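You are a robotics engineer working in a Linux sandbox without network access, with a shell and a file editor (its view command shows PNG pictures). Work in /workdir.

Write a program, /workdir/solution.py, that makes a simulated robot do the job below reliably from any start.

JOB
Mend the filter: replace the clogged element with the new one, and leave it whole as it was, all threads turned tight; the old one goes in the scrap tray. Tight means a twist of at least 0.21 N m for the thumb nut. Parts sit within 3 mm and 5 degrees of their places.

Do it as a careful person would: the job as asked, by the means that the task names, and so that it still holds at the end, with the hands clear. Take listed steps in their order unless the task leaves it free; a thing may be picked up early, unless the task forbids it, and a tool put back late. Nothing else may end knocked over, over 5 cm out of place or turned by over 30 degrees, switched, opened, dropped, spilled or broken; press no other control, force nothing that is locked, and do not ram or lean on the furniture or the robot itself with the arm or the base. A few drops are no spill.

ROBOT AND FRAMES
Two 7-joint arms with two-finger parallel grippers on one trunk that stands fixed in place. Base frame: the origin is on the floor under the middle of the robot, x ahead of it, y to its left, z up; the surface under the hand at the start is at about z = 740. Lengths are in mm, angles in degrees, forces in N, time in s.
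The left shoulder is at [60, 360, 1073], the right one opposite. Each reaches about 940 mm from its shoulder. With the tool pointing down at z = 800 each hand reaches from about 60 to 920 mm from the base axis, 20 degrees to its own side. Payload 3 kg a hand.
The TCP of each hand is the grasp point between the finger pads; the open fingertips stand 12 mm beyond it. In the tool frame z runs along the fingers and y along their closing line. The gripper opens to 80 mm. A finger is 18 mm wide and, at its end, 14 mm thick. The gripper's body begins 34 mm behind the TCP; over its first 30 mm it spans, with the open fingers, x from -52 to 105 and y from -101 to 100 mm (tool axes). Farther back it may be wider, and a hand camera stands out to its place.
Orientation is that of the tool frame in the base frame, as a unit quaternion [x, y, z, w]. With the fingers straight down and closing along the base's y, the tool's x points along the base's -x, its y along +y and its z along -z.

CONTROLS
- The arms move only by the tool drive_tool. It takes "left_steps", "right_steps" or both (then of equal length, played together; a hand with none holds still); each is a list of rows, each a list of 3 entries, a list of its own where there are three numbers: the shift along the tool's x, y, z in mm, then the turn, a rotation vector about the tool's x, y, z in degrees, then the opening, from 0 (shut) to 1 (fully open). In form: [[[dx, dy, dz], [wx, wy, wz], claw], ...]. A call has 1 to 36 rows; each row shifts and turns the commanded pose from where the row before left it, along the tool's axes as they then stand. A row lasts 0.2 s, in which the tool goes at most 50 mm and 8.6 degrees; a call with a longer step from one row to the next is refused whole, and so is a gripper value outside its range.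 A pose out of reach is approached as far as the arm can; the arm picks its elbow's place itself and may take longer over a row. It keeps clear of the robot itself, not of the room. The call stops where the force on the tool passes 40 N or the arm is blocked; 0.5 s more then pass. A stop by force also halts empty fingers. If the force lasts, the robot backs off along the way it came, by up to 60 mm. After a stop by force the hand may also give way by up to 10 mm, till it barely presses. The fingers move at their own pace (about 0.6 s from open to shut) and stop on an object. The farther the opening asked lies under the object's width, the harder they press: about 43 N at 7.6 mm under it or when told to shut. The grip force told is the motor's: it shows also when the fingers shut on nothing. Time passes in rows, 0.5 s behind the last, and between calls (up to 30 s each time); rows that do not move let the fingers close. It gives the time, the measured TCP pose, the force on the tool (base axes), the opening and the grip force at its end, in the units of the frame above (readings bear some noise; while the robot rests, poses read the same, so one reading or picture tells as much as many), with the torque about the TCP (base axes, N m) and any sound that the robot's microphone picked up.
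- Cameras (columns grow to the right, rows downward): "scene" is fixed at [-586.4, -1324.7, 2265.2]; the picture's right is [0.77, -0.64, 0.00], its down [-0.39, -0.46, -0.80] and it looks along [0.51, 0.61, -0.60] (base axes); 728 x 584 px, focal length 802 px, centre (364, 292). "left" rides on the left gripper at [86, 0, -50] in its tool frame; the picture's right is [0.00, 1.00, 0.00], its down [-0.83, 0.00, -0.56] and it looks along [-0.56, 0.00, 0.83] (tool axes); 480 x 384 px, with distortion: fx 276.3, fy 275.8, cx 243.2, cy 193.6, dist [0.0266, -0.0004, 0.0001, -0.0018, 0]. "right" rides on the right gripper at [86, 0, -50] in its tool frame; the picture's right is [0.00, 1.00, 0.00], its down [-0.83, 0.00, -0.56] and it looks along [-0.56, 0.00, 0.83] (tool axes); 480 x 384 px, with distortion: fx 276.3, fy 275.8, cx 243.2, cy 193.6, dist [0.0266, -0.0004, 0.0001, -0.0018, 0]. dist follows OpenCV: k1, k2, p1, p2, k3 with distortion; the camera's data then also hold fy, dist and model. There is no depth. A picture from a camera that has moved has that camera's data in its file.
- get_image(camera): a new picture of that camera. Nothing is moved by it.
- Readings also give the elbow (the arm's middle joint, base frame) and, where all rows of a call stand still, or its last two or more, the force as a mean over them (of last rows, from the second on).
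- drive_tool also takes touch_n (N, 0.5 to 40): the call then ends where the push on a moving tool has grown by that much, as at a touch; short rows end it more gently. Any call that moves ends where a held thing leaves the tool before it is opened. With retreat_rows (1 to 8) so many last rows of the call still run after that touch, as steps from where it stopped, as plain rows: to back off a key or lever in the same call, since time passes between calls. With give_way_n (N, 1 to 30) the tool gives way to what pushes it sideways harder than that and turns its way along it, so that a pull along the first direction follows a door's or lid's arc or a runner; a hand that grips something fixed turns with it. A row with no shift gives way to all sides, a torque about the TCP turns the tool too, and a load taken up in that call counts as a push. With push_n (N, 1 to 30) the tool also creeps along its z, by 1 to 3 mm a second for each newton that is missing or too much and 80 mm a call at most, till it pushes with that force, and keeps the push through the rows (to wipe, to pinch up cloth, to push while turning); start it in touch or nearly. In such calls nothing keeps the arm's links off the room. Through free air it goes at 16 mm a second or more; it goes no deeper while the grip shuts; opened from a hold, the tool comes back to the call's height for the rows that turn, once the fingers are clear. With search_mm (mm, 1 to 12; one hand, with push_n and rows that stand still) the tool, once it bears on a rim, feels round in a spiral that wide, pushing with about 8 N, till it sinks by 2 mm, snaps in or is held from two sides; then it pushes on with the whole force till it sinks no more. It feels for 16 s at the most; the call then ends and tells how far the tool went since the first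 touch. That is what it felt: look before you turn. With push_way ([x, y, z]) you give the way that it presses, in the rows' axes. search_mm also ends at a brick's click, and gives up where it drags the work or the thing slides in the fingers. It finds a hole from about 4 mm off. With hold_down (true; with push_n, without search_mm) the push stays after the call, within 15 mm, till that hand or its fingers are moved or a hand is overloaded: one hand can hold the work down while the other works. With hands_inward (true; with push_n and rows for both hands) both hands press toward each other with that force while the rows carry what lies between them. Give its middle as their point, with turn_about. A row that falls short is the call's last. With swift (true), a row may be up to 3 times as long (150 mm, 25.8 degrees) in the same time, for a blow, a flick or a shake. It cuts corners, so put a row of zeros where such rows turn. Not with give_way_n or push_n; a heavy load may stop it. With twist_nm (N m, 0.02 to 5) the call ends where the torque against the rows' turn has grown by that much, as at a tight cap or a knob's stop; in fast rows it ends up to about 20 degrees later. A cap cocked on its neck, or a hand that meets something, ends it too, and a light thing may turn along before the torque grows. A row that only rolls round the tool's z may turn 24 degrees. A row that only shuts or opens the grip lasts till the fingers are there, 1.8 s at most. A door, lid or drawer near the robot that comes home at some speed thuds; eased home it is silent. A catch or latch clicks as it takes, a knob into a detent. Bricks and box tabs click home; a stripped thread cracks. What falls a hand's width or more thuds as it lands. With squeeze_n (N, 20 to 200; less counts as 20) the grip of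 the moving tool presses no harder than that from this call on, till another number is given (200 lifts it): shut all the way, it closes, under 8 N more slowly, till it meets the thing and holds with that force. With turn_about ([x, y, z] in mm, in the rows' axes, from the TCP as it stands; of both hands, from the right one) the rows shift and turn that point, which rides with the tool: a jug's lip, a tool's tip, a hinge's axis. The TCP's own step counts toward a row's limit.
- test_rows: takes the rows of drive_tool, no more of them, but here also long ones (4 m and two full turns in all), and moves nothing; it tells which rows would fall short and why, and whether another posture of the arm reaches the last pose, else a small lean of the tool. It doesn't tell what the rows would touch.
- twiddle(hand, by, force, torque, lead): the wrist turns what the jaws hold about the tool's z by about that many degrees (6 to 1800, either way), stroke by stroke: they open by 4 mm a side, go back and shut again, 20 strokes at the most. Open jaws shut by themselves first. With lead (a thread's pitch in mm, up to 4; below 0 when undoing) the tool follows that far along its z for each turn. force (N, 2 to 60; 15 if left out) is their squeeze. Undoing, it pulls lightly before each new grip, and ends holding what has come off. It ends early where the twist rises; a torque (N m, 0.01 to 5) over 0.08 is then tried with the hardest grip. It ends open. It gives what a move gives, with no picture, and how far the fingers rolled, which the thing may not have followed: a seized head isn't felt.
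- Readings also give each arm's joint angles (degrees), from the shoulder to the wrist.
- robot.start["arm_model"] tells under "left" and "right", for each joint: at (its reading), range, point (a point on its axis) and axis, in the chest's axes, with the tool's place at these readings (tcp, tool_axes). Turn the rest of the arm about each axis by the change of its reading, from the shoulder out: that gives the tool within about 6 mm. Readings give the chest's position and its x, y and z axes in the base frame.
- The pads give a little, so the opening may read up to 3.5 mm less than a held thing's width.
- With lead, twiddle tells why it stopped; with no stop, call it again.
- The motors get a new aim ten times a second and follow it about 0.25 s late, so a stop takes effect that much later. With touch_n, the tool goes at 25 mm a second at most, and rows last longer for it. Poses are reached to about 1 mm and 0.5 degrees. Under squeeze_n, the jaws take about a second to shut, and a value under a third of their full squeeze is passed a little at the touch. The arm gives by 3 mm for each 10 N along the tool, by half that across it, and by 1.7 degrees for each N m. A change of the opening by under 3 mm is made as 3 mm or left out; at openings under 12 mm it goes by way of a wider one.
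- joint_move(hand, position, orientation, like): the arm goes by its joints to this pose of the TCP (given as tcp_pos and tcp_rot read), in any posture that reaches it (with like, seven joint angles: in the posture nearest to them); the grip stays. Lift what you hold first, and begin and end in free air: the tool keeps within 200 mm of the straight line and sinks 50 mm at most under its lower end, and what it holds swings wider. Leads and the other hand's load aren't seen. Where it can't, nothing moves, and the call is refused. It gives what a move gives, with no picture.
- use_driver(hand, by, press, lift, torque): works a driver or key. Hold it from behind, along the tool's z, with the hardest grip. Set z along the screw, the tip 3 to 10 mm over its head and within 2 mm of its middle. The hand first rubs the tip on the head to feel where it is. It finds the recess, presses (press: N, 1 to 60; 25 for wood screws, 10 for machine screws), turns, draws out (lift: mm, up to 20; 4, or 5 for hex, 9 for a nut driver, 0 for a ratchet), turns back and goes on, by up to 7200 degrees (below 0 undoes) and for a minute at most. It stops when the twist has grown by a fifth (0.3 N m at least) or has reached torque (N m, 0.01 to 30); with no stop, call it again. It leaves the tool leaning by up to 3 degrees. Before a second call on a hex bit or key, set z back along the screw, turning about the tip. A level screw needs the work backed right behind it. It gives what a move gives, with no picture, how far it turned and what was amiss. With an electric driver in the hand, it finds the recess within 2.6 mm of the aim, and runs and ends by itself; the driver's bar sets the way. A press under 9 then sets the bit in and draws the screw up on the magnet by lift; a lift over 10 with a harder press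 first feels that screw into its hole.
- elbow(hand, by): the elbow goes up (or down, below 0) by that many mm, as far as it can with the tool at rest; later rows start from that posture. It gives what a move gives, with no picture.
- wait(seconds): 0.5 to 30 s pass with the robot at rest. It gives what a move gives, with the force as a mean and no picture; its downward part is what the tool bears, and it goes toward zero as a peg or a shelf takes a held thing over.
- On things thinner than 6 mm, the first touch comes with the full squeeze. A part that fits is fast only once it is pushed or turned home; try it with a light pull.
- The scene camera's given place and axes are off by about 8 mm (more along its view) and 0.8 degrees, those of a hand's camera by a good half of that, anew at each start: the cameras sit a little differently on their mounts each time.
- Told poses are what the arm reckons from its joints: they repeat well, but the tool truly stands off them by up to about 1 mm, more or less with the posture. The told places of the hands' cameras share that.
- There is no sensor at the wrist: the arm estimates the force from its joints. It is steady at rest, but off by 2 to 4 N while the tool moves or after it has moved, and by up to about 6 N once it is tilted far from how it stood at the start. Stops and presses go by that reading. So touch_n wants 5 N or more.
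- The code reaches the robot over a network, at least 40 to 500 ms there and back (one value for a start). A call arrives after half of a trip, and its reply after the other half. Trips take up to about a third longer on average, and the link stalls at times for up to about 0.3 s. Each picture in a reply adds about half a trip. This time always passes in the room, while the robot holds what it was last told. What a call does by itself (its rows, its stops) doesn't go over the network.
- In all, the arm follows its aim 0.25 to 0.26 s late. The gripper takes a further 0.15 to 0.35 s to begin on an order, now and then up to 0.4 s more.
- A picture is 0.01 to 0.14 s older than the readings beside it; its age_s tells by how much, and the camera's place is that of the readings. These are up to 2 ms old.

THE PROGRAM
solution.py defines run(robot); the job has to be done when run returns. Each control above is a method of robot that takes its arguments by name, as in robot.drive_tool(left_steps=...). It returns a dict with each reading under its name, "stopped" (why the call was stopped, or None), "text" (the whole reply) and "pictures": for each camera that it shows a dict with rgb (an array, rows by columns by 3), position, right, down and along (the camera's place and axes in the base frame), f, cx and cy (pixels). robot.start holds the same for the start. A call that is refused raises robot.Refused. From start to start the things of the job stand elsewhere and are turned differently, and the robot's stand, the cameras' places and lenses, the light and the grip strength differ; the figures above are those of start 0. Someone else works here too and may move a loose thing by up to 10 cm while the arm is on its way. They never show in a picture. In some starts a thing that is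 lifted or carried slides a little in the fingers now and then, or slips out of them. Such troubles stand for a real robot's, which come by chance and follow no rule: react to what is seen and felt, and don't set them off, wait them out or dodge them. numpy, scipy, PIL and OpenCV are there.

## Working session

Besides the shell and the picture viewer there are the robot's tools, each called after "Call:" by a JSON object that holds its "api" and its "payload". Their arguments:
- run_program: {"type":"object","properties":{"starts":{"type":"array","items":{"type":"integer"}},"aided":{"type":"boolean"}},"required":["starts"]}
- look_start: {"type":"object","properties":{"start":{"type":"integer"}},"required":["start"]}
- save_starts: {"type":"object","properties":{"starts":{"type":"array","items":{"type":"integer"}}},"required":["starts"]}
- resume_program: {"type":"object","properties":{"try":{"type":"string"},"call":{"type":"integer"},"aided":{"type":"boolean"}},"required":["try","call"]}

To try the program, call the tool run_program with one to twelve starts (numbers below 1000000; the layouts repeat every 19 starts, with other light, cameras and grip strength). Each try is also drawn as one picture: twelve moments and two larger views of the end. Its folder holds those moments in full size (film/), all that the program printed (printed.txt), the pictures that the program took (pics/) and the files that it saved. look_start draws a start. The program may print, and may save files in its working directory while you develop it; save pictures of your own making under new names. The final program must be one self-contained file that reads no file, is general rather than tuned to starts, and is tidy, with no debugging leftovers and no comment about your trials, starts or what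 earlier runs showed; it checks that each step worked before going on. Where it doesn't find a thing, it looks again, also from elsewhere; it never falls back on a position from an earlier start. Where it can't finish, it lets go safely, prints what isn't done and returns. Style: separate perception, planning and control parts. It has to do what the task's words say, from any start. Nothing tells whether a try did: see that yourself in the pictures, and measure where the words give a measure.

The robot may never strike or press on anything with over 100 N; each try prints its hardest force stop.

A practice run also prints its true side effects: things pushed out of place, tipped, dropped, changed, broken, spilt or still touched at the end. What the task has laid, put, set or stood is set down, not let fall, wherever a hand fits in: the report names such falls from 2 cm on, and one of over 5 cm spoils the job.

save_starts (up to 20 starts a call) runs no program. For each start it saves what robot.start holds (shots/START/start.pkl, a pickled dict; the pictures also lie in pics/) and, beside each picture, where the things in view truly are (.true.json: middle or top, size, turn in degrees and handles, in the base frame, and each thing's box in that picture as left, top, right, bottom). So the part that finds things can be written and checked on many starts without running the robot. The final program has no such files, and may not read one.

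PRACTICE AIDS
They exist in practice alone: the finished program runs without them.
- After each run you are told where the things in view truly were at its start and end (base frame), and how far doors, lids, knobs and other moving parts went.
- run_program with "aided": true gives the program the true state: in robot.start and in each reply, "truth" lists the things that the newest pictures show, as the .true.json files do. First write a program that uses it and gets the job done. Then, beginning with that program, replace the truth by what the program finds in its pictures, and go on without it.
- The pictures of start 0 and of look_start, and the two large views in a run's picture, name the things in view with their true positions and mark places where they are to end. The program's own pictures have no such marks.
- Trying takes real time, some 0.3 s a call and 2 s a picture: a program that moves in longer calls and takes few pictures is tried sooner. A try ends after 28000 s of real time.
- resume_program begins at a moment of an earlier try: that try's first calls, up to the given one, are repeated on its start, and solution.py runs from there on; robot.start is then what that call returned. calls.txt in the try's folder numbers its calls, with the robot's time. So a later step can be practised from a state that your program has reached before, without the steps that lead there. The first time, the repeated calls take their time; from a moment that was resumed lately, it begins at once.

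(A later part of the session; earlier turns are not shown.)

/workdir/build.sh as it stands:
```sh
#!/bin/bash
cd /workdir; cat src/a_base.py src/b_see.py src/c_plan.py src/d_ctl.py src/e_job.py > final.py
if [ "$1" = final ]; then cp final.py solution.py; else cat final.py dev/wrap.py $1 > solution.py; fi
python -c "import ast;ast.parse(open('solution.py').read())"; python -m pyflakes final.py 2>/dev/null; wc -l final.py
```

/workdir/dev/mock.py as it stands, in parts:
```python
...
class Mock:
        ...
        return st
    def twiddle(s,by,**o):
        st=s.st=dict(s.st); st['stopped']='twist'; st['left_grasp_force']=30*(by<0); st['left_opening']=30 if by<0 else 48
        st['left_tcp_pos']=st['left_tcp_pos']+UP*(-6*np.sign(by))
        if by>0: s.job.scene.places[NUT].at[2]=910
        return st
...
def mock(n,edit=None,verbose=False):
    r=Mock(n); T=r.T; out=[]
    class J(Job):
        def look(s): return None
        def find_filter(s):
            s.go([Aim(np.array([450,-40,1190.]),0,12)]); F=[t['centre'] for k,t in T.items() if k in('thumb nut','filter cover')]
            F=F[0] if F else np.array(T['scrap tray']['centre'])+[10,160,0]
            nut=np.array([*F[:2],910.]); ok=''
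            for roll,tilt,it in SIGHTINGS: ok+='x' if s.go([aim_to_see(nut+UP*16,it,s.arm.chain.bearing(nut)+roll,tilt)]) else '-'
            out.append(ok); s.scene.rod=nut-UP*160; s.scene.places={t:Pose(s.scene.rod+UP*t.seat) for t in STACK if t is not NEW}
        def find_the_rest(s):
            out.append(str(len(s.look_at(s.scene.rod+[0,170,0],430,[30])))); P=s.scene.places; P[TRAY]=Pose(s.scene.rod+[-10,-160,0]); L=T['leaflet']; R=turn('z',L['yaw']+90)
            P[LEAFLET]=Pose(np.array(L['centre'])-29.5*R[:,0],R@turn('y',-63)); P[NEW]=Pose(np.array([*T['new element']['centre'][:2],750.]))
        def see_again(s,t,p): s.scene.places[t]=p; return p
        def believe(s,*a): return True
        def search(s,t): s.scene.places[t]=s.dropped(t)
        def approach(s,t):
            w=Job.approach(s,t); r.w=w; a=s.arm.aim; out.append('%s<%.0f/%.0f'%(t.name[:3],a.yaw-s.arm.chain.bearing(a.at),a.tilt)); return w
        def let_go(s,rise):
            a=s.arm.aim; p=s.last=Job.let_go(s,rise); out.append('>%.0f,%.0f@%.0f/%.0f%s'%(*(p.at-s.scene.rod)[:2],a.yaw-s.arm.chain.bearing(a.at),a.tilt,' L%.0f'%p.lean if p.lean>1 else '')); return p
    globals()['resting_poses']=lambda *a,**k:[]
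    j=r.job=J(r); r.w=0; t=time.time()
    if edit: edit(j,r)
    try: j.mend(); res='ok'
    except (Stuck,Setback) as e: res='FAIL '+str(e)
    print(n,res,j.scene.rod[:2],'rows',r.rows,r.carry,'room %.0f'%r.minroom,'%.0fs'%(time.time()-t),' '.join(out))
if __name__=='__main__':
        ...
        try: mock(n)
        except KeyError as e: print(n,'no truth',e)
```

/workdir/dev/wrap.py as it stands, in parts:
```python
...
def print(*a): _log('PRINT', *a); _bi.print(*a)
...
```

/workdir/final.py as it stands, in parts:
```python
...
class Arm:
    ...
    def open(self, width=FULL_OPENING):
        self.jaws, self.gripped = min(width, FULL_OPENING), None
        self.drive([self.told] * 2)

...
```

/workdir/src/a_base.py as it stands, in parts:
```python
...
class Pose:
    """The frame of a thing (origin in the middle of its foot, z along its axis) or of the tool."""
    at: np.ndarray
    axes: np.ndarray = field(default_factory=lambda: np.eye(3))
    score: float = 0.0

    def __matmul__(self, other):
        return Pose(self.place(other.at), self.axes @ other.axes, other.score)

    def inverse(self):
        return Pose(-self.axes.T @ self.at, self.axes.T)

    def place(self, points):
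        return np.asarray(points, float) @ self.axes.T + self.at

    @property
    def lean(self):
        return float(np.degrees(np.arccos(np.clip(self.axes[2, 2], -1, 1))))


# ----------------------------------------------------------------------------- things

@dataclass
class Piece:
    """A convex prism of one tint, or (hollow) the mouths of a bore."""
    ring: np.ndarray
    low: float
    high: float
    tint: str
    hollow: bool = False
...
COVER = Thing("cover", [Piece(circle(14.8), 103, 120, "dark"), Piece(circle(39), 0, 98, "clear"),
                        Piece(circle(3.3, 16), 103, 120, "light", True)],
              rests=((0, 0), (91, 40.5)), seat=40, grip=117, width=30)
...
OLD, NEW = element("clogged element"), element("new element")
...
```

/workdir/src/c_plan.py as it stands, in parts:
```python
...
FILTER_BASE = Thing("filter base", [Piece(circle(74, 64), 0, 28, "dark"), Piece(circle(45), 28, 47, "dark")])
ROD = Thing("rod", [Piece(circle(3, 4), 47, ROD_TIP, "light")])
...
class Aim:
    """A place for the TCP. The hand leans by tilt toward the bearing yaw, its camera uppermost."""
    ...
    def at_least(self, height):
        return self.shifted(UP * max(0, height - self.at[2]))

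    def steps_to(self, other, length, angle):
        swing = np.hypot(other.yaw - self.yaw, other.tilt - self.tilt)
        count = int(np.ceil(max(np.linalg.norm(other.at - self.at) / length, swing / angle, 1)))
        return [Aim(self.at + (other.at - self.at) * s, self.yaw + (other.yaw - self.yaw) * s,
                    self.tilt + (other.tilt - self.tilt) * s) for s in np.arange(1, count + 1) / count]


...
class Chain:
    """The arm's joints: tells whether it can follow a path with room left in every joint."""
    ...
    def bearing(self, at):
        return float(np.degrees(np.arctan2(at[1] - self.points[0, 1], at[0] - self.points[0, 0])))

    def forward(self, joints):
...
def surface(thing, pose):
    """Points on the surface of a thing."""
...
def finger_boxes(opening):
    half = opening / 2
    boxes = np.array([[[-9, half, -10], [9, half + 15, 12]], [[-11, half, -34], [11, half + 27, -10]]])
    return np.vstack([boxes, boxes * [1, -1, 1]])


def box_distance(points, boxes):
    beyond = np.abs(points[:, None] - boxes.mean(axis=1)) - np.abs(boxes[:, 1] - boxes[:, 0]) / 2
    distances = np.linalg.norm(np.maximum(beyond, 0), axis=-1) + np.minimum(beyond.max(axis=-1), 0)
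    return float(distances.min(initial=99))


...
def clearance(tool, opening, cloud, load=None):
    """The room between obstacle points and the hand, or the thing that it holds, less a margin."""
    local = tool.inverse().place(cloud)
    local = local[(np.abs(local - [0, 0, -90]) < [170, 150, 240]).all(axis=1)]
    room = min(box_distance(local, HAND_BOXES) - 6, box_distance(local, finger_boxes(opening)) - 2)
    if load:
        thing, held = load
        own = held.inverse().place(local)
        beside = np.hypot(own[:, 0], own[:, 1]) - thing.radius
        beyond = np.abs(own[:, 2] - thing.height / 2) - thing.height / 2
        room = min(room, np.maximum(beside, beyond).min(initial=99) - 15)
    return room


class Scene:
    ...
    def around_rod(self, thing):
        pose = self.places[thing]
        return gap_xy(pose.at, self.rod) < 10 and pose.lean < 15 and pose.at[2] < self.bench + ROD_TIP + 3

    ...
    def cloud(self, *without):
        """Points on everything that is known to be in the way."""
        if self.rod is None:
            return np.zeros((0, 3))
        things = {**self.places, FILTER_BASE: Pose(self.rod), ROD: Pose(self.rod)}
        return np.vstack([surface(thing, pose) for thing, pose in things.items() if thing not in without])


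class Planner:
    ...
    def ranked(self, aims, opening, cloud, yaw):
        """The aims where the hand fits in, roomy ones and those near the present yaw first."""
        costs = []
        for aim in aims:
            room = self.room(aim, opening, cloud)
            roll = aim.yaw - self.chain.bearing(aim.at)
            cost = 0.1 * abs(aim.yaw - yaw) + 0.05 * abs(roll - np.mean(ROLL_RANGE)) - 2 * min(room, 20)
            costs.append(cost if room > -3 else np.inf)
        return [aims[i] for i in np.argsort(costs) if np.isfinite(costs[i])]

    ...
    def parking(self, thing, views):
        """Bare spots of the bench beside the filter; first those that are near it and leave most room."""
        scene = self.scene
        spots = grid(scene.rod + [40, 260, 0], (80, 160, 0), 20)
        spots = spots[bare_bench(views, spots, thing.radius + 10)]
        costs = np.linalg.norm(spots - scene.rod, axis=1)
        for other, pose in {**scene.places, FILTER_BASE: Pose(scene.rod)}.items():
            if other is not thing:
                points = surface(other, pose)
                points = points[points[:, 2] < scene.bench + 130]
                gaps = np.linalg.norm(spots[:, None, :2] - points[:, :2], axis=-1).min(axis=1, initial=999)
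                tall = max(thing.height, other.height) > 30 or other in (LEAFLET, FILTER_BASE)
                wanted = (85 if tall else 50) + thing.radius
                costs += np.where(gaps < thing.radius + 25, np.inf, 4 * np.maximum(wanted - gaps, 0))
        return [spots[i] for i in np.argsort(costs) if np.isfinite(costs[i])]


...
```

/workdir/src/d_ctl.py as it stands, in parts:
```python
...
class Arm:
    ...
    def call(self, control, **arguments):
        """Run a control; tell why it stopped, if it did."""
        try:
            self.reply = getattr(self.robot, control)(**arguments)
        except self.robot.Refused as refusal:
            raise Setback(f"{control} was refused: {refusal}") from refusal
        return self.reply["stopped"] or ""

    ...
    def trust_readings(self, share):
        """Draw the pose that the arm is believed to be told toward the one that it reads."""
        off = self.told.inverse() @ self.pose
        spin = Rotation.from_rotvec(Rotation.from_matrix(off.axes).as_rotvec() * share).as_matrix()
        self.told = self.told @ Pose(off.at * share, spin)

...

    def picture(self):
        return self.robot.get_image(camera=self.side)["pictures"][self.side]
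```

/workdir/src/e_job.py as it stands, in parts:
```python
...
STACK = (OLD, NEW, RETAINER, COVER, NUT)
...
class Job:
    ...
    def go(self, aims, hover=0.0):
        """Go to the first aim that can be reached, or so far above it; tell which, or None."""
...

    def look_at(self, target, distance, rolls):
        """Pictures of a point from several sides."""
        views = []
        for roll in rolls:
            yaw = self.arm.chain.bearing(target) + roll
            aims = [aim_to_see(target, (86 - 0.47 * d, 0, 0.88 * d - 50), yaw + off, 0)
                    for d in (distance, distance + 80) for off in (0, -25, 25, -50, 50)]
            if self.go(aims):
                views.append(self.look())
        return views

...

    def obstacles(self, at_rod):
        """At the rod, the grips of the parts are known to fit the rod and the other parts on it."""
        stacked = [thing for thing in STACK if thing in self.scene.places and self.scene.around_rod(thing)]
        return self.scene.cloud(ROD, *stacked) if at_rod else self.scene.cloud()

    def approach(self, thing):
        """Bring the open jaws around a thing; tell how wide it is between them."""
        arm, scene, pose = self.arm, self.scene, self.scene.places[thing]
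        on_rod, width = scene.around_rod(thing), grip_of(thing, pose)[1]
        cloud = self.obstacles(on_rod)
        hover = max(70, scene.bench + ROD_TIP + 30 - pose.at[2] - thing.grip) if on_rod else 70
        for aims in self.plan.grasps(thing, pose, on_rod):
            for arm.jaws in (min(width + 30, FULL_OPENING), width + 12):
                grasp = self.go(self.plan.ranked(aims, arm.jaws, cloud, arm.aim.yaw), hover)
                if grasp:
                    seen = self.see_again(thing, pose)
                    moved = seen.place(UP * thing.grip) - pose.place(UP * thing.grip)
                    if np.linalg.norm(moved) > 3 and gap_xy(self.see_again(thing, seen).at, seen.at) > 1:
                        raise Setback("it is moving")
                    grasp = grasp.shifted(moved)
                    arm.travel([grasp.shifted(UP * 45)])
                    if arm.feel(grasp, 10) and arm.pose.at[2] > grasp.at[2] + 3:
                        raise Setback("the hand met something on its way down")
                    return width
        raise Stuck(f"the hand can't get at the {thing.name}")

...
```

```bash
cd /workdir; cat > dev/layouts.py <<'E'
import pickle,glob,json,re,numpy as np
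L={}
for n in range(19):
    T={t['name']:t for f in glob.glob(f'shots/{n}/pics/*.true.json') for t in json.load(open(f))['things'] if 'centre' in t}
    for f in glob.glob(f'runs/0*_start{n}/shots.pkl'):
        for d in pickle.load(open(f,'rb'))[:3]:
            for t in d.get('truth') or []:
                if 'centre' in t: T.setdefault(t['name'],t)
    L[n]=T
L[10]['leaflet']=dict(centre=[763,39,883],yaw=-97)
for n,T in L.items():
    F=[t['centre'][:2] for k,t in T.items() if k in('thumb nut','filter cover')]
    F=np.array(F[0] if F else np.array(T['scrap tray']['centre'][:2])+[10,160])
    if 'leaflet' not in T: T['leaflet']=dict(centre=[F[0]+230,F[1]+60,883],yaw=-80,guess=1)
    if 'new element' not in T: T['new element']=dict(centre=[F[0],F[1]+120,785],guess=1)
    print(n,F,'el',T['new element']['centre'][:2]-F,'?'*('guess' in T['new element']),'leaf',T['leaflet']['centre'][:2]-F,T['leaflet']['yaw'],'?'*('guess' in T['leaflet']))
pickle.dump(L,open('dev/layouts.pkl','wb'))
E
python dev/layouts.py; sed -i "s#s.T={t\['name'\]:t for f in glob.*#s.T=pickle.load(open('dev/layouts.pkl','rb'))[n]#" dev/mock.py
cat > /tmp/t.py <<'E'
exec(open('dev/mock.py').read().split("if __name__")[0])
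st=pickle.load(open('shots/11/start.pkl','rb')); ch=Chain(st['arm_model']['left'],Pose(np.array(st['chest position']))); q0=np.array(st['left_joint angles']); a0=Aim(np.array(st['left_tcp_pos']),0,0)
def run(q,aims):
    for aim in aims:
        g=aim.pose
        for _ in range(3):
            tool,points,axes=ch.forward(q); miss=np.r_[(g.at-tool.at)/300,Rotation.from_matrix(g.axes@tool.axes.T).as_rotvec()]
            J=np.vstack([np.cross(axes,tool.at-points).T/300,axes.T]); q=q+np.degrees(J.T@np.linalg.solve(J@J.T+1e-4*np.eye(6),miss))
    return q
for p in ([410,50,930],[410,200,765],[300,200,765],[760,-100,930],[760,100,765]):
  for roll in (-185,-115,-45,25,95):
    p=np.array(p,float); a=Aim(p,ch.bearing(p)+roll,0); print(p,roll,run(q0,a0.steps_to(a,50,10)))
E
python /tmp/t.py
```

```text
0 [410.   0.] el [ 90. -34.]  leaf [272. -10.] -94.0 
1 [410.  50.] el [-66. 172.]  leaf [247.   9.] -103.0 
2 [560.  50.] el [ 40. 128.]  leaf [249.  47.] -78.0 
3 [460.   0.] el [-29. 149.]  leaf [259. 111.] -90.0 
4 [460. 100.] el [ 15. 184.]  leaf [232.  67.] -73.0 
5 [ 460. -100.] el [-130.  -28.]  leaf [212.  50.] -88.0 
6 [610.   0.] el [ 40. 144.]  leaf [346.  37.] -86.0 
7 [410.   0.] el [ -7. 114.]  leaf [295.  19.] -83.0 
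8 [710.   0.] el [ 30. 142.]  leaf [290. 102.] -79.0 
9 [460. -50.] el [-21. 155.]  leaf [227. 126.] -85.0 
10 [460.   0.] el [-115.  157.]  leaf [303.  39.] -97 
11 [410.  50.] el [-10. 119.]  leaf [260.  53.] -106.0 
12 [760.  50.] el [ 25. 124.]  leaf [230.  60.] -80 ?
13 [760.  50.] el [-77.  94.]  leaf [230.  60.] -80 ?
14 [410.   0.] el [-9. 97.]  leaf [270.  70.] -81.0 
15 [410. -50.] el [-27. 184.]  leaf [299.  45.] -78.0 
16 [410.   0.] el [-121.  106.]  leaf [241.  93.] -90.0 
17 [510. -50.] el [-17. 110.]  leaf [203.   8.] -82.0 
18 [410. -50.] el [-31. 129.]  leaf [253.  -3.] -101.0 
[410.  50. 930.] -185 [  30.   -1.   11.  143.    0.   38. -185.]
[410.  50. 930.] -115 [  27.   -1.   15.  143.    0.   38. -115.]
[410.  50. 930.] -45 [ 23.  -1.  18. 143.   0.  38. -45.]
[410.  50. 930.] 25 [ 19.  -1.  22. 143.   0.  38.  25.]
[410.  50. 930.] 95 [ 16.  -1.  26. 143.   0.  38.  95.]
[410. 200. 765.] -185 [  15.   19.    6.  156.  -18.    6. -172.]
[410. 200. 765.] -115 [  16.   19.    5.  156.  -16.    6. -103.]
[410. 200. 765.] -45 [ 17.  19.   4. 156. -14.   6. -34.]
[410. 200. 765.] 25 [ 17.  19.   4. 156. -14.   6.  35.]
[410. 200. 765.] 95 [ 17.  19.   4. 156. -14.   6. 105.]
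[300. 200. 765.] -185 [  34.   13.   -2.  172.   -6.   -5. -181.]
[300. 200. 765.] -115 [  35.   13.   -5.  172.  -12.   -5. -106.]
[300. 200. 765.] -45 [ 35.  13.  -8. 171. -21.  -5. -30.]
[300. 200. 765.] 25 [ 35.  14. -10. 170. -31.  -5.  48.]
[300. 200. 765.] 95 [ 34.  14. -11. 169. -41.  -4. 125.]
[ 760. -100.  930.] -185 [  25.   63.   19.   44.  -18.   76. -179.]
[ 760. -100.  930.] -115 [  34.   70.   -1.   27.    1.   82. -115.]
[ 760. -100.  930.] -45 [ 18.  32.  15. 101. -12.  50. -35.]
[ 760. -100.  930.] 25 [23. 32. 10. 99. -8. 50. 32.]
[ 760. -100.  930.] 95 [28. 32.  5. 97. -4. 51. 98.]
[760. 100. 765.] -185 [   3.   63.   25.   70.  -28.   52. -172.]
[760. 100. 765.] -115 [   8.   62.   18.   71.  -21.   51. -105.]
[760. 100. 765.] -45 [ 12.  61.  12.  71. -14.  50. -39.]
[760. 100. 765.] 25 [16. 60.  6. 71. -7. 49. 28.]
[760. 100. 765.] 95 [21. 60. -1. 71.  1. 49. 95.]
```

```bash
cd /workdir; cat > /tmp/t.py <<'E'
exec(open('dev/mock.py').read().split("if __name__")[0])
def ed(j,r):
    f=j.let_go; g=j.approach; c=[0]
    def lg(rise):
        c[0]+=1
        if c[0]<10: print('   put',j.arm.aim.at,j.arm.joints)
        return f(rise)
    def ap(t):
        w=g(t)
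        if c[0]<10: print('   get',t.name,j.arm.aim.at,j.arm.joints)
        return w
    j.let_go=lg; j.approach=ap
for n in map(int,sys.argv[1:]):
    try: mock(n,ed)
    except AttributeError as e: print(e)
E
python /tmp/t.py 11 15 4 | cut -c1-200
```

```text
   get thumb nut [410.  50. 925.] [-49. -36.  91. 140.  48.  51.  19.]
   put [490. 270. 765.] [-117.  -34.  139.  141.   61.   25.  -33.]
   get cover [410.  50. 907.] [-55. -20.  99. 142.  32.  39.  16.]
   put [430. 390. 867.] [-42.  -5.  40. 161.   9.  23. -23.]
   get retainer [410.  50. 889.] [-23.  11.  63. 143. -19.  33.  10.]
   put [530. 190. 772.] [-22.  35.  36. 132. -48.  27.  31.]
   get clogged element [410.  50. 855.] [ -0.  46.  52. 106. -35.  95.  13.]
   put [ 400. -110.  812.] [ 26.  67.  46.  69. -35. 106.  17.]
   get new element [400. 169. 808.] [-29.  36.  47. 130.  -5.  64.  35.]
   put [410.  50. 855.] [-22.  35.  52. 127.  11.  58.  48.]
   get retainer [530. 190. 772.] [-17.  32.  32. 133. -42.  25.  41.]
   put [410.  50. 889.] [-19.  10.  58. 143. -16.  32. -89.]
   get cover [430. 390. 867.] [ -38.   -6.   36.  161.    8.   23. -149.]
   put [410.  50. 907.] [-55. -20.  99. 142.  32.  39. -96.]
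   get thumb nut [490. 270. 765.] [-123.  -30.  144.  142.   55.   21. -126.]
   put [490. 210. 765.] [-118.  -31.  146.  139.   52.   22. -124.]
   get thumb nut [490. 210. 765.] [-118.  -31.  145.  140.   51.   22. -124.]
   put [490. 210. 765.] [-118.  -31.  146.  139.   52.   22. -124.]
   get thumb nut [490. 210. 765.] [-118.  -31.  146.  140.   51.   22. -124.]
11 FAIL the thumb nut couldn't be put on the filter [410.  50.] rows 956 369 room 11 20s xxxxxxxxx 1 thu<53/-0 >80,220@11/0 cov<39/0 >20,340@-17/0 ret<-3/-0 >120,140@-3/0 clo<-17/45 >-10,-160@-3/45 ne
   get thumb nut [410. -50. 925.] [-59. -36. 105. 126.  45.  53.   8.]
   put [490.  90. 765.] [-89. -49. 127. 128.  69.  41.   8.]
   get cover [410. -50. 907.] [-60. -39. 107. 126.  49.  53.  34.]
   put [450. 270. 867.] [-50.  -0.  63. 156.   0.  24.  -3.]
   get retainer [410. -50. 889.] [-72. -28. 121. 128.  36.  43.   0.]
15 FAIL there is no room to set the retainer down [410. -50.] rows 225 56 room 18 7s xxxxxxxxx 1 thu<39/-0 >80,140@53/0 cov<67/0 >40,320@-3/0 ret<25/-0
   get thumb nut [460. 100. 925.] [-60. -25.  95. 139.  36.  45.  27.]
   put [420. 400. 765.] [-30.  19.  13. 157. -44.   6. -68.]
   get cover [460. 100. 907.] [-71. -15. 106. 141.  24.  37. -62.]
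   put [540. 480. 867.] [-52.  15.  36. 138. -17.  31. -75.]
   get retainer [460. 100. 889.] [-30.  14.  61. 141. -21.  34. -58.]
   put [420. 220. 772.] [-81. -45. 119. 148.  82.  39.  26.]
   get clogged element [460. 100. 855.] [-102.  -33.  120.  132.   78.   78.   28.]
   put [412. 521. 814.] [-76.  26.  53. 140. -41.  56.   3.]
'J' object has no attribute 'dropped'
```

```bash
cd /workdir; cat > dev/ed.py <<'E'
A,B,C,D,J='src/a_base.py','src/b_see.py','src/c_plan.py','src/d_ctl.py','src/e_job.py'
def sub(f,a,b):
    s=open(f).read(); assert s.count(a)==1,(f,s.count(a),a); open(f,'w').write(s.replace(a,b))
def between(f,a,b,new):
    s=open(f).read(); i=s.index(a); j=s.index(b,i); open(f,'w').write(s[:i]+new+s[j:])
E
python - <<'E'
exec(open('dev/ed.py').read())
sub(C,'box_distance(local, finger_boxes(opening)) - 2)','3 * (box_distance(local, finger_boxes(opening)) - 1))')
sub(C,'- 2 * min(room, 20)','- 2 * min(room, 12)')
between(C,'        costs = np.linalg.norm(spots - scene.rod, axis=1)','        return [spots[i]','''        reach = np.linalg.norm(spots[:, :2] - self.chain.points[0, :2], axis=1)
        costs = np.linalg.norm(spots - scene.rod, axis=1) + np.maximum(420 - reach, 0)
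        for other, pose in {**scene.places, FILTER_BASE: Pose(scene.rod)}.items():
            if other is not thing:
                gaps = np.linalg.norm(spots[:, None, :2] - surface(other, pose)[:, :2], axis=-1).min(axis=1)
                gaps -= thing.radius
                wanted = 90 if thing is COVER and other is NEW else 55
                costs += np.where(gaps < 25, np.inf, 4 * np.maximum(wanted - gaps, 0))
''')
sub(C,'scene.rod + [40, 260, 0], (80, 160, 0), 20','scene.rod + [40, 220, 0], (100, 220, 0), 20')
sub(D,'''    def picture(self):''','''    @property
    def contorted(self):
        return abs(self.joints[2]) > 50 or abs(self.joints[4]) > 70

    def straighten(self):
        """Bring the elbow back into the upright plane through the hand; needs free air around it."""
        aim, joints = self.aim, self.joints
        bearing = self.chain.bearing(aim.at)
        self.call("joint_move", hand=self.side, position=aim.at.tolist(),
                  orientation=Rotation.from_matrix(aim.pose.axes).as_quat().tolist(),
                  like=[-bearing, 0.0, 0.0, joints[3], 0.0, joints[5], aim.yaw - bearing])
        self.trust_readings(1.0)

    def picture(self):''')
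sub(J,'''    def look_at(self''','''    def straighten(self):
        """Undo the drift of the elbow, high above everything."""
        if self.arm.contorted and not self.load:
            here = self.arm.aim
            high = here.at_least(self.scene.bench + 360)
            if self.go([Aim(high.at, here.yaw), Aim(self.scene.rod + [0, 100, 360], here.yaw)]):
                self.arm.straighten()

    def look_at(self''')
sub(J,'''        views = []
        for roll in rolls:''','''        views = []
        self.straighten()
        for roll in rolls:''')
between(J,'    def obstacles(self','    def approach(','''    def obstacles(self, at_rod, *known):
        """At the rod, the grips of the parts are known to fit the rod and the other parts on it."""
        stacked = [thing for thing in STACK if thing in self.scene.places and self.scene.around_rod(thing)]
        return self.scene.cloud(*known, *([ROD, *stacked] if at_rod else []))

''')
sub(J,'''        cloud = self.obstacles(on_rod)
''','''        cloud = self.obstacles(on_rod, thing if pose.lean < 6 else None)
        self.straighten()
''')
s=open('dev/mock.py').read()
s=s.replace("    def twiddle(s","""    def joint_move(s,hand,position,orientation,like):
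        q=np.array(like); q[1]=10; p=Pose(np.array(position),Rotation.from_quat(orientation).as_matrix()); ch=s.ch['left']; s.jm=getattr(s,'jm',0)+1
        for _ in range(30):
            tool,points,axes=ch.forward(q); miss=np.r_[(p.at-tool.at)/300,Rotation.from_matrix(p.axes@tool.axes.T).as_rotvec()]
            J=np.vstack([np.cross(axes,tool.at-points).T/300,axes.T]); q=q+np.degrees(J.T@np.linalg.solve(J@J.T+1e-3*np.eye(6),miss))*0.5
        s.st=dict(s.st); s.st['left_joint angles']=q; return s.st
    def twiddle(s""").replace("'room %.0f'%r.minroom,","'room %.0f'%r.minroom,'jm',getattr(r,'jm',0),").replace("except KeyError as e: print(n,'no truth',e)","except AttributeError as e: print(n,'ERR',e)")
open('dev/mock.py','w').write(s)
E
./build.sh; cat > mock.sh <<'E'
(python dev/mock.py 0 1 2 3 4 5 6 7 8 9 > /tmp/a.txt 2>&1 &  python dev/mock.py 10 11 12 13 14 15 16 17 18 > /tmp/b.txt 2>&1; wait); cat /tmp/a.txt /tmp/b.txt | sed 's/-0\b/0/g; s#/0##g' | cut -c1-330
E
bash mock.sh
```

```text
1238 final.py
0 ok [410.   0.] rows 613 247 room 15 jm 1 3s xxxxxxxxx 1 thu<39 >80,120@39 cov<53 >-20,160@39 ret<53 >80,220@-115 clo<-87/45 >-10,-160@-73/45 new<-59/45 >0,0@-45/45 ret<-115 >0,0@-87 cov<-101 >0,0@-87 thu<-101 >0,0@-170 thu<-171
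1 ok [410.  50.] rows 636 247 room 11 jm 1 2s xxxxxxxxx 1 thu<53 >80,120@39 cov<53 >80,240@11 ret<39 >60,360@-73 clo<-59/45 >-10,-160@-45/45 new<-73/45 >0,0@-59/45 ret<-73 >0,0@-31 cov<-59 >0,0@-31 thu<39 >0,0@-72 thu<-73
2 ok [560.  50.] rows 670 267 room 26 jm 2 3s xxxxxxxx- 1 thu<39 >-60,140@-3 cov<11 >-60,260@-17 ret<11 >60,300@-171 clo<-143/45 >-10,-160@-129/45 new<-101/20 >40,160@-87/20 new<-115/45 >0,0@-101/45 ret<-157 >0,0@-129 cov<-157 >0,0@-129 thu<-87 >0,0@-170 thu<-171
3 ok [460.   0.] rows 635 260 room 23 jm 1 3s xxxxxxxxx 1 thu<39 >80,160@-17 cov<-3 >60,280@-143 ret<-101 >100,80@11 clo<25/45 >-10,-160@39/45 new<-17/45 >0,0@-3/45 ret<25 >0,0@39 cov<-3 >0,0@25 thu<11 >0,0@-100 thu<-101
4 ok [460. 100.] rows 722 275 room 12 jm 2 4s xxxxxxxxx 1 thu<53 >-60,120@95 cov<95 >20,340@53 ret<95 >120,420@67 clo<95/45 >-10,-160@53/45 new<-115/45 >0,0@-87/45 ret<-129 >0,0@-73 cov<-115 >0,0@-73 thu<-59 >20,140@-59 thu<53 >0,0@-58 thu<-59
5 ok [ 460. -100.] rows 610 248 room 25 jm 1 3s xxxxxxxx- 1 thu<39 >40,140@53 cov<67 >-60,180@53 ret<53 >20,260@-115 clo<-87/45 >-10,-160@-87/45 new<-87/45 >0,0@-101/45 ret<-115 >0,0@-87 cov<-87 >0,0@-73 thu<53 >0,0@-58 thu<-59
6 ok [610.   0.] rows 650 263 room 25 jm 1 2s xxxxxxxxx 1 thu<39 >140,60@-157 cov<-59 >-60,260@-73 ret<-45 >140,180@-115 clo<-87/45 >-10,-160@-87/45 new<-115/45 >0,0@-101/45 ret<-115 >0,0@-87 cov<-101 >0,0@-73 thu<-101 >0,0@-170 thu<-171
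7 ok [410.   0.] rows 635 250 room 14 jm 1 3s xxxxxxxxx 1 thu<39 >80,160@-101 cov<-101 >60,280@-129 ret<-87 >120,20@-87 clo<-73/45 >-10,-160@-59/45 new<-157/45 >0,0@-143/45 ret<-87 >0,0@-73 cov<-101 >0,0@-59 thu<-59 >0,0@-156 thu<-157
8 ok [710.   0.] rows 577 252 room 27 jm 1 3s xxxx----- 1 thu<39 >-60,140@39 cov<39 >-60,280@11 ret<25 >80,240@-101 clo<-87/45 >-10,-160@-115/45 new<-115/45 >0,0@-101/45 ret<-101 >0,0@-73 cov<-87 >0,0@-59 thu<-59 >0,0@-170 thu<-171
9 ok [460. -50.] rows 652 269 room 14 jm 2 3s xxxxxxxxx 1 thu<25 >40,220@-101 cov<-73 >0,320@-101 ret<-59 >-60,240@95 clo<95/45 >-10,-160@67/45 new<-17/45 >0,0@-3/45 ret<81 >0,0@95 cov<53 >0,0@81 thu<39 >0,0@-58 thu<-59
10 ok [460.   0.] rows 615 246 room 14 jm 1 2s xxxxxxxxx 1 thu<53 >120,80@11 cov<25 >40,160@-3 ret<11 >140,220@-129 clo<-101/45 >-10,-160@-87/45 new<-101/45 >0,0@-87/45 ret<-129 >0,0@-101 cov<-115 >0,0@-87 thu<-101 >0,0@-170 thu<-171
11 FAIL the new element couldn't be put on the filter [410.  50.] rows 771 248 room 11 jm 1 20s xxxxxxxxx 1 thu<53 >100,140@-17 cov<39 >80,260@-3 ret<25 >60,380@-73 clo<-31/45 >-10,-160@-17/45 new<-157/45 >0,160@-157/45 new<-157/45 >0,160@-157/45 new<-157/45 >0,160@-157/45 new<-157/45 >0,160@-157/45 new<-157/45 >0,160@-157/45 ne
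12 FAIL the hand can't get at the clogged element [760.  50.] rows 197 76 room 14 jm 0 2s xx-x----- 1 thu<39 >-60,160@-3 cov<11 >0,280@-17 ret<-3 >100,360@-115
13 ok [760.  50.] rows 586 251 room 29 jm 1 3s xx-x----- 1 thu<39 >20,160@-3 cov<11 >-40,260@-87 ret<-59 >60,320@-171 clo<-143/45 >-10,-160@-129/45 new<95/45 >0,0@95/45 ret<81/20 >0,0@95/20 cov<67 >0,0@81 thu<39 >0,0@-72 thu<-73
14 ok [410.   0.] rows 635 260 room 17 jm 1 4s xxxxxxxxx 1 thu<39 >80,160@11 cov<-17 >40,260@-45 ret<-17 >140,340@81 clo<95/45 >-10,-160@53/45 new<53/45 >0,0@53/45 ret<81 >0,0@95 cov<67 >0,0@95 thu<39 >0,0@-58 thu<-59
15 ok [410. -50.] rows 622 242 room 22 jm 1 3s xxxxxxxxx 1 thu<39 >120,80@25 cov<39 >80,300@-3 ret<25 >60,120@-45 clo<-31/45 >-10,-160@-45/45 new<-3/45 >0,0@11/45 ret<-59 >0,0@-45 cov<-73 >0,0@-45 thu<25 >0,0@-86 thu<-87
16 ok [410.   0.] rows 646 266 room 17 jm 1 4s xxxxxxxxx 1 thu<39 >40,140@-45 cov<-3 >40,260@-31 ret<-45 >140,380@81 clo<95/45 >-10,-160@53/45 new<39/45 >0,0@39/45 ret<-45 >0,0@-3 cov<-31 >0,0@-3 thu<-59 >0,0@-170 thu<-171
17 ok [510. -50.] rows 728 296 room 26 jm 2 4s xxxxxxxx- 1 thu<39 >-60,200@-45 cov<-31 >20,280@-59 ret<-31 >120,340@-129 clo<-87/45 >-10,-160@-73/45 new<81/20 >0,140@-59/20 new<-143/45 >0,0@-129/45 ret<-157 >0,0@-115 cov<-143 >0,0@-115 thu<-129 >0,0@-170 thu<-171
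18 ok [410. -50.] rows 645 264 room 15 jm 1 3s xxxxxxxxx 1 thu<53 >80,120@-115 cov<-101 >80,240@-129 ret<-101 >120,360@-129 clo<-87/45 >-10,-160@-73/45 new<-129/45 >0,0@-115/45 ret<-129 >0,0@-87 cov<-115 >0,0@-87 thu<-101 >0,0@-170 thu<-171
```

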